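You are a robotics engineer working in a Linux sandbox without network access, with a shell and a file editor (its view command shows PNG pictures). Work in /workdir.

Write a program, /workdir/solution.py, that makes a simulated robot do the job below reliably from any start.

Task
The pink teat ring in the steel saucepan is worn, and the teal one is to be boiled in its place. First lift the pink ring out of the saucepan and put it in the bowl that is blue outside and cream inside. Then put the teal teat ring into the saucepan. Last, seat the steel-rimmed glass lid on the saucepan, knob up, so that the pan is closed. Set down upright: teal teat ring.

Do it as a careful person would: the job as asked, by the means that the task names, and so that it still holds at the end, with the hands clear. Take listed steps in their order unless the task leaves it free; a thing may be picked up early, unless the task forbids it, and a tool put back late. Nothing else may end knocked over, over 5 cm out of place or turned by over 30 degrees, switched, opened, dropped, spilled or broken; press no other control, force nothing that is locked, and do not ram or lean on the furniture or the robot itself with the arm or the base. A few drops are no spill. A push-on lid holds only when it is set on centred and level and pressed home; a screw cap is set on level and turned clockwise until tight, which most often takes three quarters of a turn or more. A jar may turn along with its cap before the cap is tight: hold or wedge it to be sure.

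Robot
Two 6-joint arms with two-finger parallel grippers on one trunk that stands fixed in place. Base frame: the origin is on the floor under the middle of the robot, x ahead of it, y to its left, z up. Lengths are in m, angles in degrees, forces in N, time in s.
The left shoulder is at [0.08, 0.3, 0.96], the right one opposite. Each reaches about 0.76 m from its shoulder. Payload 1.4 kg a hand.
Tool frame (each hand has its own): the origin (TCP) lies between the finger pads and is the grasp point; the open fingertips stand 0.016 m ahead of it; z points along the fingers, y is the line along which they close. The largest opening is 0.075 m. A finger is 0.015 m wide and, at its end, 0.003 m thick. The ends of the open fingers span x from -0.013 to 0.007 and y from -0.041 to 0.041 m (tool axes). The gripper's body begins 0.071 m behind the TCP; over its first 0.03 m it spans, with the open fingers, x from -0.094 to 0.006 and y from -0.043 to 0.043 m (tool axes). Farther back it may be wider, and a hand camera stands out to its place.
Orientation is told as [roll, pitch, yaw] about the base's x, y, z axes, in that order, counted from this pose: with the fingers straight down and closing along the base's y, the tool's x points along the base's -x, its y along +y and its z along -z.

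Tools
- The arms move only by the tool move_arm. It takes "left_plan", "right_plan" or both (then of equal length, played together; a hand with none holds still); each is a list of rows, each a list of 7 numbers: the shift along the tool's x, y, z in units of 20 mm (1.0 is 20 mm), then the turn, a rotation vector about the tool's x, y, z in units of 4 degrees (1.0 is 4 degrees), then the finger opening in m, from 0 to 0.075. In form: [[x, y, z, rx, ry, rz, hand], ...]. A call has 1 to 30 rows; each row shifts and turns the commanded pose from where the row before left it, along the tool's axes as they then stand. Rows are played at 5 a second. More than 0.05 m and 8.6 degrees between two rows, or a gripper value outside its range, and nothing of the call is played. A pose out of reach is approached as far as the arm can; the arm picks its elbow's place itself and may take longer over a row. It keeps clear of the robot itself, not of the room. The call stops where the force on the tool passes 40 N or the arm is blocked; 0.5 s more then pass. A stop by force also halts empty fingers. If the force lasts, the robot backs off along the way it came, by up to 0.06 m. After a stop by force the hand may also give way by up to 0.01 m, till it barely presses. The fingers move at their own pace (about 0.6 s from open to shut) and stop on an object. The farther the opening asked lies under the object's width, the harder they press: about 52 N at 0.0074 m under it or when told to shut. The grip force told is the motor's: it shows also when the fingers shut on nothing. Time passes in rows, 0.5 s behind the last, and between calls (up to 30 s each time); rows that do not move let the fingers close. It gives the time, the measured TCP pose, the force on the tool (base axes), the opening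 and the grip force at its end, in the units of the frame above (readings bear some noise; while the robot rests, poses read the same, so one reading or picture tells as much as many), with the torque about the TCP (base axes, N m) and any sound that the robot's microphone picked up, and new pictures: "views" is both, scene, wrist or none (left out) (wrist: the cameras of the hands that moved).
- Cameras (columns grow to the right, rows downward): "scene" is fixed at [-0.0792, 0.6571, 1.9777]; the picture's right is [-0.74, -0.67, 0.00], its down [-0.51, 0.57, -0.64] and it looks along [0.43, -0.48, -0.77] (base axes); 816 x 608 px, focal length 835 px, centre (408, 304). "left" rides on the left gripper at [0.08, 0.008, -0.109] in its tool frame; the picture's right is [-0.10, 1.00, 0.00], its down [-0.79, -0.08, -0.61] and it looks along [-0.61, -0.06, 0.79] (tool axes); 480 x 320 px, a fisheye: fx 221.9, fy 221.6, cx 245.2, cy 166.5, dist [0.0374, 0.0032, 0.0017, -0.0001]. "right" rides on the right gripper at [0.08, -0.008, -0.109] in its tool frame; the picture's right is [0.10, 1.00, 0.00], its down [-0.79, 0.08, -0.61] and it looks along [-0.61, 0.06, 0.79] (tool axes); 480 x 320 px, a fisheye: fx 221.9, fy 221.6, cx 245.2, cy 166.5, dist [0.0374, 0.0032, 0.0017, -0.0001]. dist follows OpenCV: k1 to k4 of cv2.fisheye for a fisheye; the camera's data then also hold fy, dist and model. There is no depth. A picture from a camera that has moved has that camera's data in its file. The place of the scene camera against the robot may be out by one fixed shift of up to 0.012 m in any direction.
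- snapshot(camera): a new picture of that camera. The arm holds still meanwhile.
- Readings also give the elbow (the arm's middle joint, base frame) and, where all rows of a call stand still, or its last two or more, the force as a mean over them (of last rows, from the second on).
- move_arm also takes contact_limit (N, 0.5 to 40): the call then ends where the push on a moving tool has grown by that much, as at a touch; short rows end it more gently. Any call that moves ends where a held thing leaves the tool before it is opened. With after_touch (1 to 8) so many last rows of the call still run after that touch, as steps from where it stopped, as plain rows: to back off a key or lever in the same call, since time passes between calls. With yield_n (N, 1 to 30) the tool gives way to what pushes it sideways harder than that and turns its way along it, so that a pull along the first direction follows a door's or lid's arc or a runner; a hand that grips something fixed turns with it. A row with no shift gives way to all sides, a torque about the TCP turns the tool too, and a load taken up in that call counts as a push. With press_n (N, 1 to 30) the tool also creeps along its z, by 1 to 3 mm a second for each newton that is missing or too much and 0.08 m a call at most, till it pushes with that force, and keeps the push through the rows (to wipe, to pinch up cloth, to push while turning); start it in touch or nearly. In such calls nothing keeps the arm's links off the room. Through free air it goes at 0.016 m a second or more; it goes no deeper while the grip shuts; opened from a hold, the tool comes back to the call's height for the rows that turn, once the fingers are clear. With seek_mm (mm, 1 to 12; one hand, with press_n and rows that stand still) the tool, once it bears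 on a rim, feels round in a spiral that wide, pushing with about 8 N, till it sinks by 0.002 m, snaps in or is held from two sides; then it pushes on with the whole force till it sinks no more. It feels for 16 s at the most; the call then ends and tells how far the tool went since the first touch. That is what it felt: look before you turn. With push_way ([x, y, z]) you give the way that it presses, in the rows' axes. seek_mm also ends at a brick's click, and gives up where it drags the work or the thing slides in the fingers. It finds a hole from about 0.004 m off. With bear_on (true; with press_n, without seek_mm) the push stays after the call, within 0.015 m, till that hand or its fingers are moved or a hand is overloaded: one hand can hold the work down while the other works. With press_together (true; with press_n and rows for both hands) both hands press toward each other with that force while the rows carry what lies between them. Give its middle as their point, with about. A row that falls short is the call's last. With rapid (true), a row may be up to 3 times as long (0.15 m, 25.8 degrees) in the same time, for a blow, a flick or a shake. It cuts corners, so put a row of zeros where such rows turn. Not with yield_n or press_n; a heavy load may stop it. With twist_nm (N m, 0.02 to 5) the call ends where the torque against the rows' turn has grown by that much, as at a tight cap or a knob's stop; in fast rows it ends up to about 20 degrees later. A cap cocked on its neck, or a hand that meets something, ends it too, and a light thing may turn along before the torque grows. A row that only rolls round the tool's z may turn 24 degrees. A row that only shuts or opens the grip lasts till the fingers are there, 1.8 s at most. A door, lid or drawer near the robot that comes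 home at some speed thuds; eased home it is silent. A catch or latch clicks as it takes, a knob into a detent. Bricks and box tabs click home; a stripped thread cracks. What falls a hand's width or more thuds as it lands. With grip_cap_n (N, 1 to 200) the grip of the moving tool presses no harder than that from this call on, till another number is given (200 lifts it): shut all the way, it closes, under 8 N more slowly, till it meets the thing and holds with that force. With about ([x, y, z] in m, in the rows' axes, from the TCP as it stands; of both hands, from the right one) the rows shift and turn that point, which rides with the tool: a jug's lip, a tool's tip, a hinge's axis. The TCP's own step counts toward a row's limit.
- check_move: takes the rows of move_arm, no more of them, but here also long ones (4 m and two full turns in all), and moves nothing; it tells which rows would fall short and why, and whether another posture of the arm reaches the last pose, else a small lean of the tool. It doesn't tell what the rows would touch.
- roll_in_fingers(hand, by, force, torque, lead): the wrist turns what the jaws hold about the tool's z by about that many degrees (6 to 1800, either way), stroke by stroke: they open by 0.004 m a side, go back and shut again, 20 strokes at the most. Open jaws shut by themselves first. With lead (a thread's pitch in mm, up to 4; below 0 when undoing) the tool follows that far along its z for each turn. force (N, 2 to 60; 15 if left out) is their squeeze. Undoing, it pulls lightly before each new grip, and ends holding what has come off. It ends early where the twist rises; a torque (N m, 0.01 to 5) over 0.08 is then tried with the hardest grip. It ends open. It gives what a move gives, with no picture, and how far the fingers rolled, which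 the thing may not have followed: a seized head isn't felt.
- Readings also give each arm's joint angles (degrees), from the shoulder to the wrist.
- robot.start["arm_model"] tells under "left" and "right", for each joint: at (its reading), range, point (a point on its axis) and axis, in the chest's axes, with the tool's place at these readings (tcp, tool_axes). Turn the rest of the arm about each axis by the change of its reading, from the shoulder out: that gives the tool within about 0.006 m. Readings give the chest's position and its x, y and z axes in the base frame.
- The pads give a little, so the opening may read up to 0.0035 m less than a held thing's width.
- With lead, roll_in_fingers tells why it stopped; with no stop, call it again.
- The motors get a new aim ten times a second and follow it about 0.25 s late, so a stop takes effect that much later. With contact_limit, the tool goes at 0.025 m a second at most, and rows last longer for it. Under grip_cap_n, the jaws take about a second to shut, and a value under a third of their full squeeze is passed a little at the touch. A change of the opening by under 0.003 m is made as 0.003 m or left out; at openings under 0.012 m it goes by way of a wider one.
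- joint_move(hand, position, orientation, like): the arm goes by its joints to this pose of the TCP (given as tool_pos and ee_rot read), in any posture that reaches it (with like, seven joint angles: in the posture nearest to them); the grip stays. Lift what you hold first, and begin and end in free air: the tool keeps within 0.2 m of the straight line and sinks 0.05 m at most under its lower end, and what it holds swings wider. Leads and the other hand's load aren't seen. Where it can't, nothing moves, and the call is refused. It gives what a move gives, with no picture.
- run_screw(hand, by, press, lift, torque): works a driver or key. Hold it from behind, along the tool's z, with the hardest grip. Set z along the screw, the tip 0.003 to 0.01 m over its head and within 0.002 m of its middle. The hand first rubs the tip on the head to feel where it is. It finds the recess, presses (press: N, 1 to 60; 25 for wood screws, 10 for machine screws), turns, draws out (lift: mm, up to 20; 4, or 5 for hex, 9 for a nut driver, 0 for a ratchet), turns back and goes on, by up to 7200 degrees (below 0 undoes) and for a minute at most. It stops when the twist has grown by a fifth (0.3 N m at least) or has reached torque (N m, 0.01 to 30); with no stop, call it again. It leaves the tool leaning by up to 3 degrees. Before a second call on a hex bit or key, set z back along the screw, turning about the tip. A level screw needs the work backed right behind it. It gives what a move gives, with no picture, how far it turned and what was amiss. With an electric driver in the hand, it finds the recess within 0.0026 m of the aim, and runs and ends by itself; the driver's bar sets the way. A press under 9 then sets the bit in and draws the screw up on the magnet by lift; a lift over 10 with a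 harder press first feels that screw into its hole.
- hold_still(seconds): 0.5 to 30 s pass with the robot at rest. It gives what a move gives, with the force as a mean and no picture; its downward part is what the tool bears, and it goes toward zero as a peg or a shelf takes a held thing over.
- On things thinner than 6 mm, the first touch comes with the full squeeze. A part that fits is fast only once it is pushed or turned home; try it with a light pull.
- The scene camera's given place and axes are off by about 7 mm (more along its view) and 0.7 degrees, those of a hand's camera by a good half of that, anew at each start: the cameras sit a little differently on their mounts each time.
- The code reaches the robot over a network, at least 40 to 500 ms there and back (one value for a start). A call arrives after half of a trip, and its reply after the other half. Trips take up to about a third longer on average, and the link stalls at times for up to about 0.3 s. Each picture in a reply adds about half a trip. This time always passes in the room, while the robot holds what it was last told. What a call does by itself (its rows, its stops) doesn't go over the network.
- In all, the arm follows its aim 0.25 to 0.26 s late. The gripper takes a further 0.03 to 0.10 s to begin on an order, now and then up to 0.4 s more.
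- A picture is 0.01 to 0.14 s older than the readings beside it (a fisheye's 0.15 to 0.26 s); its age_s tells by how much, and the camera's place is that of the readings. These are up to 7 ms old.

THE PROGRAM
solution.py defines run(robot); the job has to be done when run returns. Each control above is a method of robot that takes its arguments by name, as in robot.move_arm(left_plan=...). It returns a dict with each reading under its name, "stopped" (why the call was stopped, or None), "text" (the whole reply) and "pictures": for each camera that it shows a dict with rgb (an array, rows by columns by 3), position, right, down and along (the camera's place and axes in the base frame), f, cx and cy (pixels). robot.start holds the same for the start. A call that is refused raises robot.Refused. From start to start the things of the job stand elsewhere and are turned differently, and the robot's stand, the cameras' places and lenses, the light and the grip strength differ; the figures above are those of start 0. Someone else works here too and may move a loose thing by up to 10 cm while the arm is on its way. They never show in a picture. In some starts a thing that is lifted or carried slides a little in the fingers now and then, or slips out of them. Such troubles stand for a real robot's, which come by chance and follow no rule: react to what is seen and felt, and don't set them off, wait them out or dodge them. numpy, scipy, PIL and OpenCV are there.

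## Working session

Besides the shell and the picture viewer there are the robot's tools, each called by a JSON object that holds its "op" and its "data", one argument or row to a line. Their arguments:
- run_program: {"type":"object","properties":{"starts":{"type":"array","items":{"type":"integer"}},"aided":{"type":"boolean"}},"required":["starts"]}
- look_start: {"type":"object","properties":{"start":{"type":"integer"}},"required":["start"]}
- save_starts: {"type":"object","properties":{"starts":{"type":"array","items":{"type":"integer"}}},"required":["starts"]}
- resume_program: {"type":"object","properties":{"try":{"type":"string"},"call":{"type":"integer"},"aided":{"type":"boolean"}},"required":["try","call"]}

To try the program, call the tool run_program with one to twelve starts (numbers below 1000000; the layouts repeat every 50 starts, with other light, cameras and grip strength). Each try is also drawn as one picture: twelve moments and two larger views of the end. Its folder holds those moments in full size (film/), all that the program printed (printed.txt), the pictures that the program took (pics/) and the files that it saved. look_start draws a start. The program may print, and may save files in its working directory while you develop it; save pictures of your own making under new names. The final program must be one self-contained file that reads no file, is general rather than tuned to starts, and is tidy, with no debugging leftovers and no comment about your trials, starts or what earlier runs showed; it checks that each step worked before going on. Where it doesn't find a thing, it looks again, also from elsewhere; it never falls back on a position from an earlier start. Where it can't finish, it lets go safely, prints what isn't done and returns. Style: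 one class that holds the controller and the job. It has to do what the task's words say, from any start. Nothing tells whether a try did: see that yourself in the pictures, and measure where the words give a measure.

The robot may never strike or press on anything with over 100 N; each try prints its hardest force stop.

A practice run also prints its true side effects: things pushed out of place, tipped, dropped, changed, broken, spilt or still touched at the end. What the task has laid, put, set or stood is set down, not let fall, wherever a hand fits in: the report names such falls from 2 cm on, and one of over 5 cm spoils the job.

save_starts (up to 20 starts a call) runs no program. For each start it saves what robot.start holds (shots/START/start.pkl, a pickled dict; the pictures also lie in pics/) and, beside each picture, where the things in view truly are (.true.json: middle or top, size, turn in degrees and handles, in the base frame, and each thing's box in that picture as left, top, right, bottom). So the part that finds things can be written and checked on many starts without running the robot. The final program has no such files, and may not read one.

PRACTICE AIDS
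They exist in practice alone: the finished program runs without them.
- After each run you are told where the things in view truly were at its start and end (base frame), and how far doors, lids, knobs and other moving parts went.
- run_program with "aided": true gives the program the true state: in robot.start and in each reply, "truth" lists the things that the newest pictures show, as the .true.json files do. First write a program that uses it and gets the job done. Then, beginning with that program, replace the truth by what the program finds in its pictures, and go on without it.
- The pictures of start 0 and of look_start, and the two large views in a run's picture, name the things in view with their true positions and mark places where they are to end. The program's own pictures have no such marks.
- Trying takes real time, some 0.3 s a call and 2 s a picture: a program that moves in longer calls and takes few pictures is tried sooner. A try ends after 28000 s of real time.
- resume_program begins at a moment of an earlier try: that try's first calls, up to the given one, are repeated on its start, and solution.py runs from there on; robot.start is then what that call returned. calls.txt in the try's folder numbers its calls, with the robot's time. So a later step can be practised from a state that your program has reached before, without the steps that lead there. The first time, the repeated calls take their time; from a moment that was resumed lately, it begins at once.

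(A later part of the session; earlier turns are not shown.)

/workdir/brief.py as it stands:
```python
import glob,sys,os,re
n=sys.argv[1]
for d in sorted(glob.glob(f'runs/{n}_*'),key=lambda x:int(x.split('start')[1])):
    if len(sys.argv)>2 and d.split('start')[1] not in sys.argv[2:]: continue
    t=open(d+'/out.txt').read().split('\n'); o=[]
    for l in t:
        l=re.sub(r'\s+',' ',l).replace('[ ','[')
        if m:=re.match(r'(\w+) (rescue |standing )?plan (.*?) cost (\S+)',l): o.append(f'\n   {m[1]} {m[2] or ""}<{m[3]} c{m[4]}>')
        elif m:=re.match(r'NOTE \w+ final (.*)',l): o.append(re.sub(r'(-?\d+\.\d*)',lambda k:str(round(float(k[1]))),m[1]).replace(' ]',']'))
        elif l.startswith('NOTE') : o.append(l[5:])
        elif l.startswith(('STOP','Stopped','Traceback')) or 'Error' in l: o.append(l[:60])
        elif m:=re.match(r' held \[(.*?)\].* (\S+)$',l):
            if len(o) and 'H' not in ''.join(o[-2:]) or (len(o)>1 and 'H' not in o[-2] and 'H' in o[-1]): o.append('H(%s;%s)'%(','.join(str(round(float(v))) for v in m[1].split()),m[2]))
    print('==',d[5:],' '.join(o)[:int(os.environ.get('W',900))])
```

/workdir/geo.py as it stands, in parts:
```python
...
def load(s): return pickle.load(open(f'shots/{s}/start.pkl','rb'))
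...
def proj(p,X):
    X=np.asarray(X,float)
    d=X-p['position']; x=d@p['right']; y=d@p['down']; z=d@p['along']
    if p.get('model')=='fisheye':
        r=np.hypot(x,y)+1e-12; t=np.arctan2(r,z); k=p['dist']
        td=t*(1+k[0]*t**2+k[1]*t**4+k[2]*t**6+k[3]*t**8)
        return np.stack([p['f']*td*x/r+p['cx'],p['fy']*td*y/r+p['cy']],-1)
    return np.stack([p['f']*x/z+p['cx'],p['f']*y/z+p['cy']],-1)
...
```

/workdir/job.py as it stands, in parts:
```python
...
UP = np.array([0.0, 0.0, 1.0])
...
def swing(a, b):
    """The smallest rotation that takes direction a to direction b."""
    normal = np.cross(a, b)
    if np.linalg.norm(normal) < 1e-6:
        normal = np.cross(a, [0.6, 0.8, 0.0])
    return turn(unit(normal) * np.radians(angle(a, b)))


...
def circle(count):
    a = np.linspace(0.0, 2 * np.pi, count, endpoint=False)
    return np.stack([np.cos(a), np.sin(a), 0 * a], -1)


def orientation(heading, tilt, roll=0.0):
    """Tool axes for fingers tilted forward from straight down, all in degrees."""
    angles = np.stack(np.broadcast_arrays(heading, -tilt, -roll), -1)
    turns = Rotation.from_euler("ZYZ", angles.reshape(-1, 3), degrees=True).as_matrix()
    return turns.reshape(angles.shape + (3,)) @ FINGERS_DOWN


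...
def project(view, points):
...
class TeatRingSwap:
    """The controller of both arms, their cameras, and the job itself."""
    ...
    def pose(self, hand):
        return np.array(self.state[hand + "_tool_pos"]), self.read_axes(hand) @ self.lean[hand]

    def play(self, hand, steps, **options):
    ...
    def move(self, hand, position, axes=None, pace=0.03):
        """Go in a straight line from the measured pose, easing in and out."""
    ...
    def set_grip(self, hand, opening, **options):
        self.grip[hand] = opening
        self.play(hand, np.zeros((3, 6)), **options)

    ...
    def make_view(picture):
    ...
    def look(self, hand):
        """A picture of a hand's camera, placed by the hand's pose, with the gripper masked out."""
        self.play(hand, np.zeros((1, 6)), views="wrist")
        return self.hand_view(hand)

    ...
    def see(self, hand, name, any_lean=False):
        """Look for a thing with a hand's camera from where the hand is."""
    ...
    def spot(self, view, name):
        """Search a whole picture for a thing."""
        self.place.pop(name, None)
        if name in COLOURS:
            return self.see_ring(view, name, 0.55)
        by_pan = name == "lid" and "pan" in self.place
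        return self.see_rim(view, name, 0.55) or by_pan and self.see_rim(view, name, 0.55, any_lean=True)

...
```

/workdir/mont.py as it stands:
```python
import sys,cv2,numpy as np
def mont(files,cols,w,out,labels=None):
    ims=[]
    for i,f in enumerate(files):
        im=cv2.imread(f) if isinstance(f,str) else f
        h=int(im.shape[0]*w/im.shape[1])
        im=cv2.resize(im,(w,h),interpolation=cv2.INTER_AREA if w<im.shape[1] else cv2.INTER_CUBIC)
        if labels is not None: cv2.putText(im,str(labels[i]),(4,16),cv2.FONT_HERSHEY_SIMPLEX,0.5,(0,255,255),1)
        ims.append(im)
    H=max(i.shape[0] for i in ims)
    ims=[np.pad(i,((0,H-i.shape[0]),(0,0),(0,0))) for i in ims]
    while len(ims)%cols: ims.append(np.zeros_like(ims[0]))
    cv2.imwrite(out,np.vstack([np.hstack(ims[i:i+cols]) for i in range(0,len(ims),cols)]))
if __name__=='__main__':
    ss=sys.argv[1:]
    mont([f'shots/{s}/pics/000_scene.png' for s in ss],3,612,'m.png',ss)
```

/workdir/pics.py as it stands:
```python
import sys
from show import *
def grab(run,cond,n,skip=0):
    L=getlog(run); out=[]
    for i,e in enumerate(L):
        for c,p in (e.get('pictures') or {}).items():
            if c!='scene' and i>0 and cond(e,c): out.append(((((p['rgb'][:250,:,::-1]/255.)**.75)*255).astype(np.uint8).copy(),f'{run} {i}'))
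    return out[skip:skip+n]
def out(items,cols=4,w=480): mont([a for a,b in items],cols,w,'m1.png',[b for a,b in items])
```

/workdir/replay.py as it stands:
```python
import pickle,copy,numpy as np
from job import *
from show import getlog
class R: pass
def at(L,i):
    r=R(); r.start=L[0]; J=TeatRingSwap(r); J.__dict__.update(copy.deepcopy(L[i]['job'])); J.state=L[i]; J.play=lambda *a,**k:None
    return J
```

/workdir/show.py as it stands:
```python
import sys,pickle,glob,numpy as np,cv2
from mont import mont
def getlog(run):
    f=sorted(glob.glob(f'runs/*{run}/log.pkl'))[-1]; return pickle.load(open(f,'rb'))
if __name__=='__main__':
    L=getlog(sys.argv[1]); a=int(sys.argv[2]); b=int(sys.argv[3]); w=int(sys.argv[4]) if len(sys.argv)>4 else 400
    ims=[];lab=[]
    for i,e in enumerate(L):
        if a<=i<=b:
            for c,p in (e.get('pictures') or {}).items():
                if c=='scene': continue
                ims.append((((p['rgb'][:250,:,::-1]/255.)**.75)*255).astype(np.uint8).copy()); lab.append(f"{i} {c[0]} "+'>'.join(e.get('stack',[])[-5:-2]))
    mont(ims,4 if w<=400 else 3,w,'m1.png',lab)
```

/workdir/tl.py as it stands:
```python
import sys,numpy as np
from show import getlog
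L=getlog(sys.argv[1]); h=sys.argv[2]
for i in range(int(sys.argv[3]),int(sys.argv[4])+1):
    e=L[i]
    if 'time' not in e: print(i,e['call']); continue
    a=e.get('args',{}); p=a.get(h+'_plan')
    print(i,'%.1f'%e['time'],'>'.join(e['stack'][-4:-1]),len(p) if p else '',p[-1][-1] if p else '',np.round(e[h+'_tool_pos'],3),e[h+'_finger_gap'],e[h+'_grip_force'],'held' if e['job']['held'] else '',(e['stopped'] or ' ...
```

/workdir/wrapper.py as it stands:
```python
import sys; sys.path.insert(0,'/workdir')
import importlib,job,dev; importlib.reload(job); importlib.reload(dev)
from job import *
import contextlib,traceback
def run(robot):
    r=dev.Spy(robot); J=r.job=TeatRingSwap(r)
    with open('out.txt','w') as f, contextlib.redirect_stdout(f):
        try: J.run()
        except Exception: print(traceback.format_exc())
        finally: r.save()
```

```bash
cd /workdir; W=1600 python brief.py 023; for s in 403 404; do echo "--- $s"; grep -a -A40 "forced drop" runs/023_start$s/out.txt | cut -c1-150 | head -32; done
```

```text
== 023_start401 
   pink <0.0 22.0 0.0 c2.2> [1 0 1] H(3,0,6;0.0105) H(4,0,5;0.0105) 
   teal <0.0 38.0 0.0 c3.9> [4 -1 2] [-1 -1 0] H(-1,0,6;0.0129) not firm -0.0008 0.006 0.0129 
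   teal <0.0 38.0 0.0 c3.9> [-1 -2 2] H(1,0,7;0.0104) forced drop ['teal', 'lift', 0.8] [0.6251, 0.2671, 1.0001] STOPPED 86 forced: the held thing left the tool lost teal 
   teal <0.0 30.0 0.0 c3.0> [0 -2 2] H(1,0,5;0.0122) not firm 0.0014 0.0047 0.0122 
   teal <0.0 30.0 0.0 c3.0> [0 1 3] H(3,0,5;0.0105) H(2,0,5;0.0105) 
   lid <0.0 38.0 0.0 c3.8> [-6 0 1] [2 0 0] H(3,0,6;0.0401) H(3,0,6;0.0401)
== 023_start402 
   pink <0.0 34.0 0.0 c3.4> [0 1 3] H(0,0,7;0.0109) H(1,0,6;0.0109) 
   teal <-20.0 48.0 0.0 c13.4> [4 -1 2] [1 -1 0] H(0,-1,5;0.0098) H(0,0,6;0.0098) forced drop ['teal', 'lower', 0.95] [0.4587, 0.1159, 1.0435] STOPPED 72 forced: the held thing left the tool lost teal 
   teal rescue <collar [-18.] [96.] left 53.0 c76.1> 
   teal rescue <dome [-30.] [60.] left 17.0 cinf> 
   teal rescue <collar [-18.] [96.] left 53.0 c62.0> 
   teal rescue <dome [-30.] [60.] left 17.0 cinf> 
   teal rescue <collar [-18.] [96.] left 53.0 c64.5> 
   teal rescue <dome [-30.] [60.] left 17.0 cinf> 
   teal rescue <collar [-18.] [96.] left 53.0 c71.7> 
   teal rescue <dome [-30.] [60.] left 17.0 cinf> 
   teal rescue <collar [-18.] [96.] left 53.0 c76.7> 
   teal rescue <dome [-30.] [60.] left 17.0 cinf> 
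   teal rescue <collar [-18.] [96.] left 53.0 c71.8> 
   teal rescue <dome [-30.] [60.] left 17.0 cinf> 
   teal rescue <collar [-18.] [96.] left 53.0 c70.9> 
   teal rescue <dome [-30.] [60.] left 17.0 cinf> 
   teal rescue <collar [-18.] [96.] left 53.0 c66.9> 
   teal rescue <dome [-30.] [60.] left 17.0 cinf> 
   teal rescue <collar [-18.] [96.] left 53.0 c71.5> 
   teal rescue <dome [-30.] [60.] left 17.0 cinf> 
   teal rescue <collar [-18.] [96.] left 53.0 c71.5> 
   teal rescue <dome [-30.] [60.] left 17.0 cinf> Stopped: the teal could not be set down in its place. Not do
== 023_start403 
   pink <0.0 34.0 0.0 c3.4> [1 1 4] [2 0 -1] forced drop ['pink', 'lift', 0.7] [0.4669, 0.0512, 0.9915] STOPPED 33 forced: the held thing left the tool lost pink detour detour detour Stopped: the pink was not found. Not done: put the pink ring
== 023_start404 
   pink <0.0 30.0 0.0 c3.0> [1 0 2] H(2,0,8;0.0104) forced drop ['pink', 'lower', 0.5] [0.4251, -0.1134, 1.037] STOPPED 33 forced: the held thing left the tool lost pink 
   pink <-20.0 10.0 -45.0 cinf> 
   pink <-20.0 10.0 -45.0 cinf> 
   pink <-20.0 10.0 -45.0 cinf> 
   pink <-20.0 10.0 -45.0 cinf> 
   pink <-20.0 10.0 -45.0 cinf> 
   pink <-20.0 10.0 -45.0 cinf> 
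   pink <-20.0 10.0 -45.0 cinf> 
   pink <-20.0 10.0 -45.0 cinf> 
   pink <-20.0 10.0 -45.0 cinf> 
   pink <-20.0 10.0 -45.0 cinf> Stopped: the pink could not be set down in its place. Not do
== 023_start405 
   pink <0.0 40.0 0.0 c7.7> [-3 0 2] H(1,0,5;0.0102) H(1,0,5;0.0102) 
   teal <0.0 50.0 0.0 c11.0> [-5 -2 2] [3 0 0] [2 0 0] H(1,0,9;0.0096) H(1,0,8;0.0096) 
   lid <0.0 38.0 0.0 c3.8> [2 -3 4] [1 -2 -1] H(3,0,6;0.0403) H(3,0,5;0.0403) forced drop ['lid', 'lower', 0.6] [0.5525, 0.1998, 1.0485] STOPPED 107 forced: the held thing left the tool lost lid detour detour detour 
   lid <0.0 38.0 0.0 c3.8> [0 -1 1] H(-3,0,6;0.0406) H(-4,0,6;0.0406)
== 023_start406 
   pink <0.0 34.0 0.0 c3.4> [-1 1 2] H(1,-1,5;0.0111) H(1,-1,5;0.0111) 
   teal <0.0 42.0 0.0 c8.3> [-4 0 0] [1 0 -1] H(0,-1,5;0.0101) H(0,0,6;0.0101) forced drop ['teal', 'lower', 0.4] [0.5613, 0.2339, 1.0402] STOPPED 71 forced: the held thing left the tool lost teal 
   teal rescue <collar [0.] [120.] left 68.0 c40.8> 
   teal rescue <dome [0.] [120.] left 68.0 c52.8> [-2 -1 3] H(-3,0,12;0.0456) 
   teal standing <[0.389 0.29 0.858] 300.0 14.0 c96.9> 
   teal rescue <collar [0.] [124.] left 72.0 c40.8> 
   teal rescue <dome [0.] [124.] left 72.0 c52.8> [-2 0 4] [0 1 -1] H(0,-1,7;0.0458) H(4,-2,17;0.0458) not firm 0.0038 0.0168 0.0458 
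   teal standing <[0.417 0.298 0.858] 300.0 46.0 c93.3> 
   teal rescue <collar [18.] [84.] left 32.0 c23.3> 
   teal rescue <dome [6.] [116.] left 64.0 c53.1> [-2 -1 3] H(-8,0,17;0.0454) not firm -0.0076 0.0171 0.0454 
   teal rescue <collar [18.] [88.] left 36.0 c32.4> 
   teal rescue <dome [12.] [136.] left 84.0 c66.6> [-2 0 3] H(-4,0,13;0.0454) H(-3,0,22;0.0449) not firm -0.0027 0.0217 0.0449 
   teal standing <[0.386 0.298 0.859] 300.0 18.0 c97.5> 
   teal rescue <collar [6.] [116.] left 64.0 c40.7> 
   teal rescue <dome [0.] [128.] left 76.0 c52.9> [-4 -1 3] [-1 1 0] H(-2,0,10;0.0456) 
   teal standing <[0.351 0.329 0.857] 60.0 14.0 c98.4> 
   teal rescue <collar [-6.] [116.] left 64.0 c40.8> 
   teal rescue <dome [0.] [124.] left 72.0 c52.7> [-2 0 3] H(-6,0,11;0.0456) H(-6,0,12;0.0456) 
   teal standing <[0.368 0.311 0.855] 240.0 -18.0 c94.2> detour 
   teal rescue <collar [0.] [76.] left 24.0 c8.4> 
   teal rescue <dome [0.] [76.] l
== 023_start407 
   pink <0.0 32.0 0.0 c3.2> [1 1 1] H(4,0,7;0.0099) forced drop ['pink', 'lower', 0.95] [0.4191, -0.2815, 1.041] STOPPED 33 forced: the held thing left the tool lost pink 
   pink rescue <collar [-30.] [60.] left 17.0 cinf> 
   pink rescue <dome [-12.] [148.] left 96.0 c43.7> [0 8 -1] [0 8 -1] [0 7 0] [1 4 0] [1 2 1] not firm 0.0019 0.0076 0.0321 
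   pink rescue <collar [-12.] [108.] left 65.0 c16.7> 
   pink rescue <dome [-12.] [92.] left 49.0 c74.8> [0 0 0] H(-4,-1,10;0.0451) H(-3,-1,9;0.0451) 
   teal <0.0 54.0 0.0 c11.4> [-2 1 1] H(0,0,7;0.0103) H(-1,0,8;0.0103) 
   lid <0.0 48.0 0.0 c4.8> [-7 0 2] [3 0 0] H(4,0,7;0.0399) H(4,0,6;0.0399)
== 023_start408 
   pink <0.0 24.0 0.0 c2.4> [0 -3 2] [2 -1 1] H(4,0,14;0.0086) not firm 0.0044 0.0139 0.0086 
   pink <0.0 22.0 0.0 c2.3> [2 -4 2] [2 -3 1] [1 2 0] H(-2,0,5;0.0107) H(-3,0,5;0.0107) 
   teal <0.0 60.0 0.0 c12.3> 
   teal <0.0 62.0 5.0 c13.0> [0 2 4] [-8 2 -1] [-2 2 -3] H(-3,0,7;0.0106) forced drop ['teal', 'lower', 0.9] [0.4868, 0.0357, 1.0341] STOPPED 105 forced: the held thing left the tool lost teal 
   teal rescue <collar [-30.] [60.] left 17.0 cinf> 
   teal rescue <dome [-30.] [60.] left 17.0 cinf> 
   teal rescue <collar [-30.] [60.] left 17.0 cinf> 
   teal rescue <dome [-30.] [60.] left 17.0 cinf> 
   teal rescue <collar [-30.] [60.] left 17.0 cinf> 
   teal rescue <dome [-30.] [60.] left 17.0 cinf> 
   teal rescue <collar [-30.] [60.] left 17.0 cinf> 
   teal rescue <dome [-30.] [60.] left 17.0 cinf> 
   teal rescue <collar [-30.] [60.] left 17.0 cinf> 
   teal rescue <dome [-30.] [60.] left 17.0 cinf> 
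   teal rescue <collar [-30.] [60.] left 17.0 cinf> 
   teal rescue <dome [-30.] [60.] left 17.0 cinf> 
   teal rescue <collar [-30.] [60.] left 17.0 cinf> 
   teal rescue <dome [-30.] [60.] left 17.0 cinf> 
   teal rescue <collar [-30.] [60.] left 17.0 cinf> 
   teal rescue <dome [-30.] [60.] left 17.0 cinf> 
   teal rescue <collar [-30.] [60.] left 17.0 cinf> 
   teal rescue <dome [-30.] [60.] left 17.0 cinf> 
   teal rescue <collar [-30.] [60.] left 17.0 cinf> 
   teal rescue <dome [-30.] [60.] left 17.0 cinf> Stopped: the teal could not be set down in its place. Not do
--- 403
NOTE forced drop ['pink', 'lift', 0.7] [0.4669, 0.0512, 0.9915]
STOPPED 33 forced: the held thing left the tool
NOTE lost pink
locate pink 0.0 False s1.03 [-0.7 -2.2 -0.8] [0. 0. 1.]
locate pink -75.0 False s1.00 [-2.8 -1.4  0.4] [0. 0. 1.]
NOTE detour
locate pink 75.0 False s1.00 [6.8 1.6 1.3] [0. 0. 1.]
locate pink 0.0 False s1.02 [-4.9  1.4 -1.3] [0. 0. 1.]
locate pink -75.0 False s1.03 [-1.8 -3.   0.1] [0. 0. 1.]
NOTE detour
locate pink 75.0 False s1.00 [6.2 1.5 0.9] [0. 0. 1.]
locate pink 0.0 False s1.06 [ 0.3  1.9 -0.1] [0. 0. 1.]
locate pink -75.0 False s1.00 [-4.  -0.8 -0.6] [0. 0. 1.]
locate pink 75.0 False s0.98 [ 6.3 -0.7 -0.4] [0. 0. 1.]
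locate pink 0.0 False s0.93 [-4.6  1.9 -0.7] [0. 0. 1.]
locate pink -75.0 False s1.04 [-2.1 -3.1 -0.9] [0. 0. 1.]
NOTE detour
locate pink 75.0 False s1.00 [6.9 1.  1.8] [0. 0. 1.]
Stopped: the pink was not found. Not done: put the pink ring into the bowl; stand the teal ring in the saucepan; seat the lid on the saucepan.
--- 404
NOTE forced drop ['pink', 'lower', 0.5] [0.4251, -0.1134, 1.037]
STOPPED 33 forced: the held thing left the tool
NOTE lost pink
locate pink 0.0 True s1.06 [-2.6 16.6 -0. ] [0. 0. 1.]
locate pink 0.0 True s1.09 [3.3 0.7 0. ] [0. 0. 1.]
locate pink 0.0 True s1.08 [-0.  -0.1  0. ] [0. 0. 1.]
check pink [-31.3  83.5  -6.4] 0.0
pink plan -20.0 10.0 -45.0 cost inf reach -1.0000 room 0.0000
locate pink 0.0 True s1.08 [-0.2 -0.  -0. ] [0. 0. 1.]
check pink [-31.5  83.4  -6.4] 0.0
pink plan -20.0 10.0 -45.0 cost inf reach -1.0000 room 0.0000
locate pink 0.0 True s1.09 [-0.   0.1 -0. ] [0. 0. 1.]
check pink [-31.5  83.5  -6.4] 0.0
pink plan -20.0 10.0 -45.0 cost inf reach -1.0000 room 0.0000
locate pink 0.0 True s1.09 [-0.  -0.1  0. ] [0. 0. 1.]
check pink [-31.5  83.4  -6.4] 0.0
pink plan -20.0 10.0 -45.0 cost inf reach -1.0000 room 0.0000
locate pink 0.0 True s1.09 [ 0.2  0.2 -0. ] [0. 0. 1.]
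check pink [-31.4  83.6  -6.4] 0.0
pink plan -20.0 10.0 -45.0 cost inf reach -1.0000 room 0.0000
locate pink 0.0 True s1.10 [ 0.2 -0.1  0. ] [0. 0. 1.]
check pink [-31.2  83.5  -6.4] 0.0
pink plan -20.0 10.0 -45.0 cost inf reach -1.0000 room 0.0000
locate pink 0.0 True s1.09 [-0.  0. -0.] [0. 0. 1.]
check pink [-31.2  83.6  -6.4] 0.0
pink plan -20.0 10.0 -45.0 cost inf reach -1.0000 room 0.0000
locate pink 0.0 True s1.09 [-0.4 -0.1  0. ] [0. 0. 1.]
check pink [-31.5  83.4  -6.4] 0.0
pink plan -20.0 10.0 -45.0 cost inf reach -1.0000 room 0.0000
locate pink 0.0 True s1.09 [-0.  -0.2 -0. ] [0. 0. 1.]
check pink [-31.6  83.2  -6.4] 0.0
pink plan -20.0 10.0 -45.0 cost inf reach -1.0000 room 0.0000
```

```bash
cd /workdir && cat > t_slip.py <<'E'
import glob,pickle,sys,numpy as np
for d in sorted(glob.glob('runs/0*_start*')):
    if int(d[5:8])<int(sys.argv[1]): continue
    try: L=pickle.load(open(d+'/log.pkl','rb'))
    except Exception: continue
    t0=None
    for i,e in enumerate(L):
        if not i or 'job' not in e: continue
        H=e['job'].get('held'); k=[a for a in e['args'] if a.endswith('_plan')]
        if not k: continue
        h=k[0][:-5]
        if 'set_grip' in e['stack'] and e['args'][k[0]][-1][-1]==0: t0=(e['time'],np.array(e[h+'_tool_pos']),e[h+'_finger_gap'])
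        if H and 'left the tool' in str(e['stopped']) and 'forced' not in e['stopped'] and t0:
            print(d[5:],i,H[0],'>'.join(e['stack'][-4:-2]),'dt %.1f'%(e['time']-t0[0]),'moved',np.round((np.array(e[h+'_tool_pos'])-t0[1])*1000),'gap',t0[2],L[i-1][h+'_finger_gap'],e[h+'_finger_gap'],L[min(i+1,len(L)-1)][h+'_finger_gap'])
E
python t_slip.py 14; diff <(grep -o "def [a-z_]*" v5.py) <(grep -o "def [a-z_]*" v4.py); grep -n -i -E "swing down|pivot|dangle|hang" v*.py | head
```

```text
016_start209 69 teal confirm>go_and_face dt 7.4 moved [-226.  -85.  147.] gap 0.0212 0.0212 0.0 0.0
016_start213 102 lid pick>lift dt 3.2 moved [-43.  -5.  83.] gap 0.04 0.04 0.0 0.0
018_start213 103 lid pick>lift dt 2.9 moved [-49.  -5.  95.] gap 0.04 0.04 0.0 0.075
018_start320 47 pink pick>lift dt 2.0 moved [-12. -11.  28.] gap 0.0175 0.0175 0.0103 0.0452
018_start326 98 lid pick>lift dt 2.4 moved [-51.  10. 107.] gap 0.0403 0.0403 0.0106 0.0746
018_start326 114 lid pick>lift dt 2.1 moved [-35.   6.  69.] gap 0.0403 0.0403 0.0116 0.0749
019_start320 37 pink put>lower dt 10.5 moved [ -98. -208.   78.] gap 0.0103 0.0101 0.0002 0.0002
019_start320 57 pink pick>lift dt 4.5 moved [ -0.   1. 146.] gap 0.045 0.045 0.0295 0.0114
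019_start330 32 pink pick>lift dt 3.7 moved [-35. -23.  85.] gap 0.0124 0.0124 0.0 0.0
019_start335 31 pink pick>lift dt 3.2 moved [-19. -13.  36.] gap 0.0134 0.0134 0.009 0.009
019_start335 34 pink put>lower dt 8.1 moved [ -69. -186.  101.] gap 0.0134 0.009 0.0 0.0
021_start350 113 lid pick>lift dt 3.5 moved [-15.  -2.  87.] gap 0.04 0.04 0.0 0.0
021_start350 133 lid pick>lift dt 3.8 moved [ -3.  -2. 128.] gap 0.04 0.04 0.0 0.0
021_start350 153 lid pick>lift dt 4.0 moved [ -0.  -1. 105.] gap 0.04 0.04 0.0 0.0
022_start400 75 teal put>lower dt 14.5 moved [-283. -134.   52.] gap 0.0112 0.009 0.0 0.0
022_start500 115 lid pick>lift dt 3.4 moved [-12.   0.  70.] gap 0.04 0.04 0.0 0.0
7,8d6
< def dip
< def leaning
10c8
< def rays
---
> def ray
12a11
> def balanced
20d18
< def travel
22d19
< def shoulder
41d37
< def teat_shows
43d38
< def see_handle
46d40
< def regions
50d43
< def lid_lies_flat
54d46
< def expect
57d48
< def distance
64,65d54
< def plan_rescue
< def end_pose
67d55
< def plan_standing
74d61
< def let_go
76d62
< def touch_down
78,79d63
< def put_back
< def stand_up
83,85d66
< def clear_pan
< def fill_pan
< def close_pan
```

```bash
cd /workdir && grep -a -A200 "forced drop" runs/023_start406/out.txt | grep -a -v -E "^(locate|down|teal 0\.|NOTE teal final)" | grep -a -v "plan dome" | cut -c1-130 | head -60; python - <<'E'
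from show import getlog
import numpy as np
L=getlog('023_start406'); p=None
for i,e in enumerate(L):
    T=[t for t in e.get('truth') or [] if t['name']=='teat ring' and t['centre'][1]>0]
    if i>70 and T and 'set_grip' in e['stack'] or (T and i>70 and 'lift' in e['stack']): print(i,e['stack'][-3],T[0]['centre'],T[0]['tilt'],e['left_finger_gap'])
E
```

```text
NOTE forced drop ['teal', 'lower', 0.4] [0.5613, 0.2339, 1.0402]
STOPPED 71 forced: the held thing left the tool
NOTE lost teal
check teal [-79.  249.6  20.3] 108.3
teal rescue plan collar [0.] [120.] left 68.0 cost 40.8 reach 0.0674 room 0.0187
  held not seen
  held [-3.  -0.2 11.7] [-41.    0.2  39.6] s0.92 0.0456
teal release 0.0 18.0 0.0 cost 48.3 reach 0.0226 room 0.0160 off 116.0
teal standing plan [0.389 0.29  0.858] 300.0 14.0 cost 96.9 reach 0.0899 room 0.0363 off 120.0
check teal [-112.4  226.9   20.8] 111.8
teal rescue plan collar [0.] [124.] left 72.0 cost 40.8 reach 0.0882 room 0.0311
  held [-0.5 -1.2  7.4] [-40.6  -3.   39.9] s0.94 0.0458
  held [ 3.8 -1.5 16.8] [-11.1  -7.2  55.4] s0.92 0.0458
NOTE not firm 0.0038 0.0168 0.0458
teal standing plan [0.417 0.298 0.858] 300.0 46.0 cost 93.3 reach 0.1060 room 0.0278 off 122.4
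check teal [-80.8 231.4  19.9] 106.4
teal rescue plan collar [18.] [84.] left 32.0 cost 23.3 reach 0.0907 room 0.0124
  held [-7.6 -0.4 17.1] [-55.5   4.4  12. ] s0.96 0.0454
NOTE not firm -0.0076 0.0171 0.0454
check teal [-79.7 233.   20.9] 112.6
teal rescue plan collar [18.] [88.] left 36.0 cost 32.4 reach 0.0875 room 0.0105
  held [-4.5  0.2 12.9] [-56.    6.2   8.5] s0.97 0.0454
  held [-2.7 -0.1 21.7] [-40.6   1.4  40. ] s0.95 0.0449
NOTE not firm -0.0027 0.0217 0.0449
teal standing plan [0.386 0.298 0.859] 300.0 18.0 cost 97.5 reach 0.0973 room 0.0423 off 116.6
check teal [-118.8  229.9   21.2] 114.0
teal rescue plan collar [6.] [116.] left 64.0 cost 40.7 reach 0.0890 room 0.0288
  held [-2.2 -0.   9.7] [-44.8   2.9  35.1] s0.96 0.0456
  held not seen
teal release 0.0 18.0 0.0 cost 47.7 reach 0.0216 room 0.0166 off 110.0
teal standing plan [0.351 0.329 0.857] 60.0 14.0 cost 98.4 reach 0.1117 room 0.0328 off 114.0
check teal [-162.1  244.3   21.1] 113.1
teal rescue plan collar [-6.] [116.] left 64.0 cost 40.8 reach 0.1104 room 0.0288
  held [-5.6 -0.3 11. ] [-46.3  -0.2  33.3] s0.94 0.0456
  held [-6.2 -0.2 12. ] [-45.9   0.1  33.7] s0.93 0.0456
teal release 0.0 16.0 0.0 cost 49.6 reach 0.0137 room 0.0155 off 110.3
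teal standing plan [0.368 0.311 0.855] 240.0 -18.0 cost 94.2 reach 0.1297 room 0.0514 off 144.3
NOTE detour
check teal [-122.9  261.    21.6] 116.3
teal rescue plan collar [0.] [76.] left 24.0 cost 8.4 reach 0.1590 room 0.0233
  held [-5.6 -0.3 13.3] [-56.2   1.   -9.5] s0.98 0.0449
  held [-6.8 -0.1 15.8] [-56.7   0.8  -5.4] s0.98 0.0449
NOTE not firm -0.0068 0.0158 0.0449
teal release 0.0 16.0 0.0 cost 48.5 reach 0.0150 room 0.0159 off 68.6
teal standing plan [0.344 0.323 0.863] 0.0 50.0 cost 19.2 reach 0.2517 room 0.0220 off 34.6
Traceback (most recent call last):
  File "solution.py", line 8, in run
    try: J.run()
         ~~~~~^^
  File "/workdir/job.py", line 1124, in run
    step(hand)
    ~~~~^^^^^^
  File "/workdir/job.py", line 1106, in fill_pan
    self.transfer(hand, "teal", "pan")
    ~~~~~~~~~~~~~^^^^^^^^^^^^^^^^^^^^^
  File "/workdir/job.py", line 1091, in transfer
    self.locate(hand, name)
    ~~~~~~~~~~~^^^^^^^^^^^^
  File "/workdir/job.py", line 734, in locate
    if name in self.place and self.confirm(hand, name):
73 lift [0.438, 0.303, 0.865] 117 0.0004
74 transfer [0.438, 0.303, 0.865] 117 0.0451
89 grasp [0.438, 0.303, 0.865] 117 0.0456
91 lift [0.437, 0.302, 1.02] 117 0.0456
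98 let_go [0.399, 0.278, 0.865] 117 0.0615
99 lift [0.398, 0.277, 0.865] 117 0.0615
100 transfer [0.398, 0.277, 0.865] 117 0.0466
115 grasp [0.397, 0.276, 0.865] 117 0.0458
117 lift [0.389, 0.282, 1.006] 152 0.0458
124 let_go [0.424, 0.281, 0.865] 117 0.0619
125 lift [0.424, 0.281, 0.865] 117 0.0619
126 transfer [0.424, 0.281, 0.865] 117 0.0454
139 grasp [0.425, 0.28, 0.865] 117 0.0454
141 let_go [0.425, 0.28, 0.865] 117 0.0624
142 lift [0.425, 0.28, 0.865] 117 0.0624
143 transfer [0.425, 0.28, 0.865] 117 0.0443
156 grasp [0.425, 0.28, 0.865] 117 0.0454
158 lift [0.427, 0.292, 0.997] 154 0.0449
165 let_go [0.394, 0.282, 0.865] 117 0.0619
166 lift [0.393, 0.281, 0.865] 117 0.0619
167 transfer [0.393, 0.281, 0.865] 117 0.0441
182 grasp [0.392, 0.281, 0.865] 117 0.0456
184 lift [0.389, 0.286, 1.006] 150 0.0456
191 let_go [0.349, 0.33, 0.865] 117 0.0615
192 lift [0.349, 0.33, 0.865] 117 0.0615
193 transfer [0.349, 0.33, 0.865] 117 0.0466
206 grasp [0.351, 0.331, 0.865] 117 0.0456
208 lift [0.35, 0.33, 1.025] 117 0.0456
216 let_go [0.364, 0.31, 0.865] 117 0.0626
217 lift [0.364, 0.31, 0.865] 117 0.0626
218 transfer [0.364, 0.31, 0.865] 117 0.0445
231 grasp [0.364, 0.309, 0.865] 117 0.0449
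233 lift [0.363, 0.31, 1.008] 119 0.0449
237 let_go [0.345, 0.324, 0.035] 19 0.0619
238 lift [0.315, 0.324, 0.026] 0 0.0619
239 transfer [0.315, 0.324, 0.026] 0 0.0439
```

```bash
cd /workdir && python - <<'E'
from show import *
L=getlog('023_start403'); ims=[];lab=[]
for i,e in enumerate(L):
    if 33<i<52:
        for c,p in (e.get('pictures') or {}).items():
            im=(((p['rgb'][:,:,::-1]/255.)**.75)*255).astype(np.uint8).copy()
            if c=='scene':
                import geo; u=geo.proj(p,[.5,.08,.9]).astype(int); im=cv2.resize(im[u[1]-60:u[1]+60,u[0]-90:u[0]+90],(480,320),interpolation=cv2.INTER_CUBIC)
            ims.append(im); lab.append(f"{i} {c[0]}")
mont(ims[:6],3,480,'m1.png',lab)
E
```

```text
(no output)
```

View /workdir/m1.png

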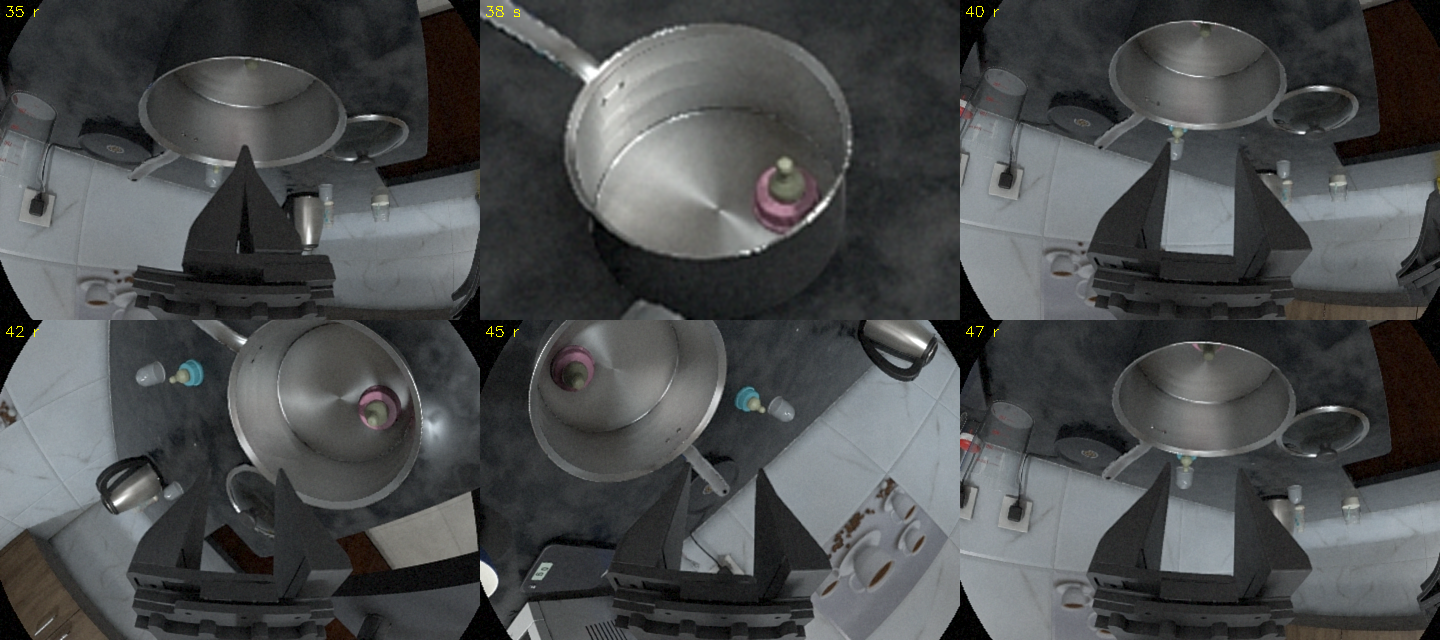

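```bash
cd /workdir && tail -22 runs/023_start406/out.txt | grep -v "~~"; cat t_bl.py; cat > t_dbg.py <<'E'
from replay import *
import sys,pics
items=[]
for a in sys.argv[2:]:
    run,i=a.split(':'); i=int(i); L=getlog(run); nm=sys.argv[1]; h='right' if nm=='pink' else 'left'
    J=at(L,i); J.trace=[]; J.dbg=0; blobs=[]; f=J.fit_ring
    def spy(view,blob,*a,**k):
        r=f(view,blob,*a,**k); blobs.append((view,blob,r)); return r
    J.fit_ring=spy
    if L[i]['call']=='snapshot': v=J.make_view(L[i]['pictures']['scene']); ok=J.spot(v,nm); rgb=L[i]['pictures']['scene']['rgb']
    else: ok=J.see(h,nm,True); rgb=L[i]['pictures'][h]['rgb']
    print(a,ok,J.trace[:3])
    if not blobs: continue
    v,b,(foot,ax,ov)=blobs[0]; r,c=np.nonzero(b); c0,r0=int(c.mean()),int(r.mean()); n=max(25,int(np.ptp(c)*.8))
    M=np.array([[200/n,0,200-(c0+.5)*200/n],[0,200/n,200-(r0+.5)*200/n]])
    for im in ((((rgb[:,:,::-1]/255.)**.7)*255).astype(np.uint8),(np.dstack([b,b,v['clear']*.3+b*.7])*255).astype(np.uint8)):
        im=cv2.warpAffine(im,M,(400,400))
        for rr,z in ((.023,0),(.0205,.0175),(.012,.028),(.006,.047)):
            cv2.polylines(im,[(project(v,foot+(circle(40)*rr+UP*z)@swing(UP,ax).T)@M[:,:2]+M[:,2]).astype(np.int32)],True,(0,255,0),1)
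        items.append((im,a[-8:]))
pics.out(items,6,260)
E
python t_dbg.py pink 023_start403:38 023_start403:42 023_start403:45
```

```text
teal standing plan [0.344 0.323 0.863] 0.0 50.0 cost 19.2 reach 0.2517 room 0.0220 off 34.6
Traceback (most recent call last):
  File "solution.py", line 8, in run
    try: J.run()
  File "/workdir/job.py", line 1124, in run
    step(hand)
  File "/workdir/job.py", line 1106, in fill_pan
    self.transfer(hand, "teal", "pan")
  File "/workdir/job.py", line 1091, in transfer
    self.locate(hand, name)
  File "/workdir/job.py", line 734, in locate
    if name in self.place and self.confirm(hand, name):
  File "/workdir/job.py", line 712, in confirm
    print("locate", name, rolls[0], seen, "s%.2f" % self.dbg, np.round((self.place[name] - before) * 1000, 1), np.round(self.axis[name], 2))
TypeError: only length-1 arrays can be converted to Python scalars

from replay import *
import pics,sys
items=[]
for a in sys.argv[1:]:
    r,i=a.split(':'); L=getlog(r); i=next(k for k in range(int(i),0,-1) if 'left' in L[k]['pictures'] and 'approach' in L[k]['stack']); J=at(L,i); v=J.hand_view('left'); b=J.collar_blobs(v,'teal')[0]
    c=project(v,J.place['teal']+UP*.018).astype(int); sl=np.s_[max(c[1]-55,0):max(c[1]-55,0)+110,c[0]-70:c[0]+70]
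    im=(((L[i]['pictures']['left']['rgb'][:,:,::-1]/255.)**.6)*255).astype(np.uint8)
    ch=v['colour']@np.float32(COLOURS['teal'][1]); pu=ch/(v['grey']+15)
    g=lambda x:np.dstack([np.clip(x[sl]*255,0,255).astype(np.uint8)]*3)
    items.append((cv2.resize(np.hstack([im[sl],g(b),g(ch/ch[sl].max()),g(pu/pu[sl].max())]),None,fx=1.5,fy=1.5),a))
pics.out(items,2,840)
023_start403:38 True [(0, -115, 0.75, 1.0, 0, 1.04), (127, 11, 0.69, -0.57, 1, 1.03), (132, 40, 0.69, -1.0, 2, 1.03)]
023_start403:42 False [(0, -174, 0.21, -0.84, 0, 0.25), (150, 37, 0.53, 0.0, 4, 0.24), (148, 63, 0.53, 0.0, 4, 0.24)]
023_start403:45 False [(0, -109, 0.56, 1.0, 0, 0.25), (146, -2, 0.52, 0.0, 1, 0.24), (138, 71, 0.6, -0.33, -2, 0.24)]
```

View /workdir/m1.png

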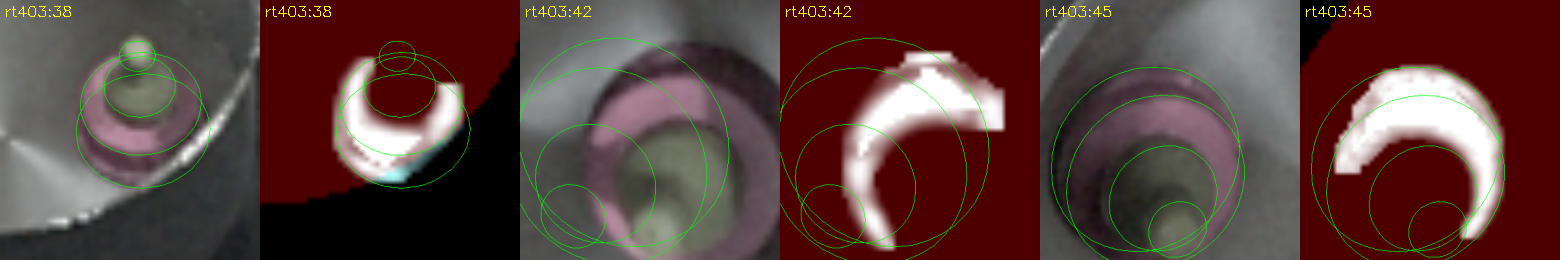

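```bash
cd /workdir && python tl.py 023_start401 left 100 135 | grep -n -E "lift|grasp|holds"; cat > exp1.py <<'E'
import sys; sys.path.insert(0,'/workdir')
import importlib,job,dev,pickle,copy; importlib.reload(job); importlib.reload(dev)
from job import *
def restore(robot,run,i):
    L=pickle.load(open(f'/workdir/runs/{run}/log.pkl','rb'))
    class R: start=L[0]
    J=TeatRingSwap(R); J.__dict__.update(copy.deepcopy(L[i]['job'])); J.robot=robot; J.state=robot.start
    return J
def ring(J,h):
    p=np.array(J.state[h+'_tool_pos']); T=[t for t in J.state.get('truth') or [] if t['name']=='teat ring']
    t=min(T,key=lambda t:np.linalg.norm(t['centre']-p)); return t['centre'],t['tilt']
E
sed -n 1,12p runs/023_start401/calls.txt | cut -c1-150
```

```text
5:104 163.9 pick>grasp>set_grip 3 0.0 [0.628 0.279 0.909] 0.0122 13.6   
6:105 164.8 pick>holds_well>look 1 0.0 [0.628 0.279 0.909] 0.0122 13.7 held  
8:107 169.4 let_go>lift>move 10 0.045 [0.568 0.281 1.028] 0.0452 0.0   
20:119 187.1 pick>grasp>set_grip 3 0.0 [0.629 0.275 0.91 ] 0.0105 11.4   
21:120 188.1 pick>holds_well>look 1 0.0 [0.629 0.275 0.91 ] 0.0105 11.0 held  
22:121 191.0 pick>lift>move 10 0.0 [0.568 0.277 1.026] 0.0105 10.7 held  
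23:122 191.9 pick>holds_well>look 1 0.0 [0.568 0.277 1.026] 0.0105 11.5 held  
33:132 209.9 let_go>lift>move 10 0.045 [0.454 0.01  1.028] 0.0445 0.1   
1 1.9 s move_arm
2 3.7 s move_arm
3 5.4 s move_arm
4 6.5 s move_arm
5 6.7 s snapshot
6 10.4 s move_arm
7 11.4 s move_arm
8 13.9 s move_arm
9 16.1 s move_arm
10 17.0 s move_arm
11 19.5 s move_arm
12 21.2 s move_arm
```

```bash
cd /workdir && python tl.py 021_start330 left 70 110 | grep -E "lift|grasp|holds"; cp solution.py wrapper.py; cat > solution.py <<'E'
import sys; sys.path.insert(0,'/workdir')
import importlib,exp1; importlib.reload(exp1)
from exp1 import *
def run(robot):
    J=restore(robot,'021_start330',IDX); h='left'
    p,A=J.pose(h)
    J.move(h,np.array([.55,.25,1.1]),orientation(0,44.))
    for tilt in (70.,100.,115.):
        J.move(h,np.array([.55,.25,1.1]),orientation(0,tilt)); J.look(h); print('tilt',tilt,ring(J,h),J.state[h+'_finger_gap'],J.state[h+'_grip_force'])
    for cap in (8,5,3,2,1):
        J.set_grip(h,0.,grip_cap_n=cap); J.play(h,np.zeros((8,6))); J.look(h); print('cap',cap,ring(J,h),J.state[h+'_finger_gap'],J.state[h+'_grip_force'],J.state['stopped'])
E

```

```text
89 133.2 pick>grasp>set_grip 3 0.0 [0.685 0.161 0.913] 0.0103 12.7   
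90 134.1 pick>holds_well>look 1 0.0 [0.685 0.161 0.913] 0.0103 12.8 held  
91 137.0 pick>lift>move 10 0.0 [0.627 0.174 1.027] 0.0103 12.8 held  
92 137.9 pick>holds_well>look 1 0.0 [0.627 0.174 1.027] 0.0103 13.3 held  
102 154.5 let_go>lift>move 9 0.045 [0.451 0.015 1.032] 0.0451 0.1   
```

```bash
cd /workdir && sed -i 's/IDX/92/' solution.py
```

```text
(no output)
```

{"op": "resume_program", "data": {
  "try": "021_start330",
  "call": 92,
  "aided": true
}}

```text
start 330: the program ran to its end; ended at 173 s after 22 calls; force stops 0; side effects: teat ring tipped; teat ring is still touched; picture: runs/024_start330/film.png
truly, at the start (base frame, m): teat ring middle [0.5, -0.02, 0.881], turned -90.0 degrees; cereal bowl middle [0.457, -0.247, 0.884], turned 174.0 degrees; teat ring middle [0.689, 0.163, 0.876], turned -134.0 degrees; saucepan middle [0.583, -0.02, 0.899], turned 0.0 degrees; saucepan lid middle [0.42, 0.214, 0.879], turned -2.0 degrees; top drawer middle [0.549, 0.147, 0.706], slid to 0.0 (shut 0.0, open 0.38); kitchen scale tare button middle [0.632, -0.429, 0.869], slid to -0.0 (shut 0.0, open 0.002); teat cover middle [0.637, 0.533, 0.875], turned -90.0 degrees; kitchen scale middle [0.715, -0.37, 0.859], turned -87.0 degrees; pan cupboard left door middle [0.369, -0.336, 0.454], turned to 0.0 degrees (shut 0.0, open 100.0)
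truly, at the end (base frame, m): teat ring middle [0.457, -0.245, 0.884], turned -115.0 degrees; cereal bowl middle [0.457, -0.247, 0.884], turned 174.0 degrees; teat ring middle [0.588, 0.248, 1.082], turned -103.0 degrees; saucepan middle [0.583, -0.02, 0.899], turned 0.0 degrees; saucepan lid middle [0.42, 0.214, 0.879], turned -2.0 degrees; spare teat cover middle [0.8, 0.2, 0.875], turned -90.0 degrees; teat cover middle [0.637, 0.533, 0.875], turned -90.0 degrees; kettle switch middle [0.789, 0.531, 1.052], turned to 0.0 degrees (shut 0.0, open 14.0); top drawer middle [0.549, 0.147, 0.706], slid to 0.0 (shut 0.0, open 0.38); kitchen scale tare button middle [0.632, -0.429, 0.869], slid to -0.0 (shut 0.0, open 0.002); kettle lid middle [0.76, 0.626, 1.049], turned to -0.0 degrees (shut 0.0, open 85.0); kettle middle [0.768, 0.599, 0.953], turned -73.0 degrees
truly, parts that move: top drawer slides from 0 (shut) to 380 (open) mm: 0 at the start, 0 to 0 on the way, 0 at the end; kitchen scale tare button slides from 0 (shut) to 2 (open) mm: -0 at the start, -0 to -0 on the way, -0 at the end; pan cupboard left door turns from 0 (shut) to 100 (open) degrees: 0 at the start, 0 to 0 on the way, 0 at the end; kettle switch turns from 0 (shut) to 14 (open) degrees: 0 at the start, 0 to 0 on the way, 0 at the end; middle drawer slides from 0 (shut) to 380 (open) mm: 0 at the start, 0 to 0 on the way, 0 at the end; kettle lid turns from 0 (shut) to 85 (open) degrees: -0 at the start, -0 to -0 on the way, -0 at the end
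tilt 70.0 ([0.565, 0.254, 1.065], 24) 0.0103 13.4
tilt 100.0 ([0.581, 0.252, 1.085], 56) 0.0103 13.1
tilt 115.0 ([0.587, 0.248, 1.087], 70) 0.0103 12.6
cap 8 ([0.587, 0.248, 1.086], 70) 0.0103 12.4 None
cap 5 ([0.587, 0.248, 1.085], 69) 0.0105 7.1 None
cap 3 ([0.587, 0.248, 1.085], 69) 0.0105 6.9 None
cap 2 ([0.588, 0.248, 1.084], 69) 0.0105 6.6 None
cap 1 ([0.588, 0.248, 1.082], 69) 0.0105 5.4 None
```

```bash
cd /workdir && cat > solution.py <<'E'
import sys; sys.path.insert(0,'/workdir')
import importlib,exp1; importlib.reload(exp1)
from exp1 import *
def run(robot):
    J=restore(robot,'021_start330',88); h='left'
    p,A=J.pose(h)
    J.set_grip(h,0.,grip_cap_n=1.5); J.play(h,np.zeros((10,6))); J.look(h); print('shut',ring(J,h),J.state[h+'_finger_gap'],J.state[h+'_grip_force'])
    J.move(h,p+[-.03,0,.05],pace=.015); J.look(h); print('up',ring(J,h),J.state[h+'_finger_gap'],J.state[h+'_grip_force'])
    for tilt in (44.,20.,70.,100.):
        J.move(h,np.array([.55,.25,1.02+(tilt>60)*.08]),orientation(0,tilt)); J.look(h); print('tilt',tilt,ring(J,h),J.state[h+'_finger_gap'],J.state[h+'_grip_force'])
E

```

```text
(no output)
```

{"op": "resume_program", "data": {
  "try": "021_start330",
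  "call": 88,
  "aided": true
}}

```text
start 330: the program ran to its end; ended at 153 s after 13 calls; force stops 0; side effects: teat ring tipped; teat ring is still touched; picture: runs/025_start330/film.png
truly, at the start (base frame, m): teat ring middle [0.5, -0.02, 0.881], turned -90.0 degrees; cereal bowl middle [0.457, -0.247, 0.884], turned 174.0 degrees; teat ring middle [0.689, 0.163, 0.876], turned -134.0 degrees; saucepan middle [0.583, -0.02, 0.899], turned 0.0 degrees; saucepan lid middle [0.42, 0.214, 0.879], turned -2.0 degrees; top drawer middle [0.549, 0.147, 0.706], slid to 0.0 (shut 0.0, open 0.38); kitchen scale tare button middle [0.632, -0.429, 0.869], slid to -0.0 (shut 0.0, open 0.002); teat cover middle [0.637, 0.533, 0.875], turned -90.0 degrees; kitchen scale middle [0.715, -0.37, 0.859], turned -87.0 degrees; pan cupboard left door middle [0.369, -0.336, 0.454], turned to 0.0 degrees (shut 0.0, open 100.0)
truly, at the end (base frame, m): teat ring middle [0.457, -0.245, 0.884], turned -115.0 degrees; cereal bowl middle [0.457, -0.247, 0.884], turned 174.0 degrees; teat ring middle [0.582, 0.251, 1.085], turned -109.0 degrees; saucepan middle [0.583, -0.02, 0.899], turned 0.0 degrees; saucepan lid middle [0.42, 0.214, 0.879], turned -2.0 degrees; spare teat cover middle [0.8, 0.2, 0.875], turned -90.0 degrees; kettle switch middle [0.789, 0.531, 1.052], turned to 0.0 degrees (shut 0.0, open 14.0); teat cover middle [0.637, 0.533, 0.875], turned -90.0 degrees; top drawer middle [0.549, 0.147, 0.706], slid to 0.0 (shut 0.0, open 0.38); kitchen scale tare button middle [0.632, -0.429, 0.869], slid to -0.0 (shut 0.0, open 0.002); kettle lid middle [0.76, 0.626, 1.049], turned to -0.0 degrees (shut 0.0, open 85.0); kettle middle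 [0.768, 0.599, 0.953], turned -73.0 degrees
truly, parts that move: top drawer slides from 0 (shut) to 380 (open) mm: 0 at the start, 0 to 0 on the way, 0 at the end; kitchen scale tare button slides from 0 (shut) to 2 (open) mm: -0 at the start, -0 to -0 on the way, -0 at the end; pan cupboard left door turns from 0 (shut) to 100 (open) degrees: 0 at the start, 0 to 0 on the way, 0 at the end; kettle switch turns from 0 (shut) to 14 (open) degrees: 0 at the start, 0 to 0 on the way, 0 at the end; middle drawer slides from 0 (shut) to 380 (open) mm: 0 at the start, 0 to 0 on the way, 0 at the end; kettle lid turns from 0 (shut) to 85 (open) degrees: -0 at the start, -0 to -0 on the way, -0 at the end
shut ([0.689, 0.162, 0.876], 1) 0.0105 6.0
up ([0.662, 0.163, 0.916], 1) 0.0105 6.1
tilt 44.0 ([0.553, 0.245, 0.987], 1) 0.0105 5.9
tilt 20.0 ([0.536, 0.252, 0.996], 23) 0.0105 6.4
tilt 70.0 ([0.568, 0.253, 1.05], 25) 0.0103 3.5
tilt 100.0 ([0.582, 0.251, 1.085], 58) 0.0103 3.4
```

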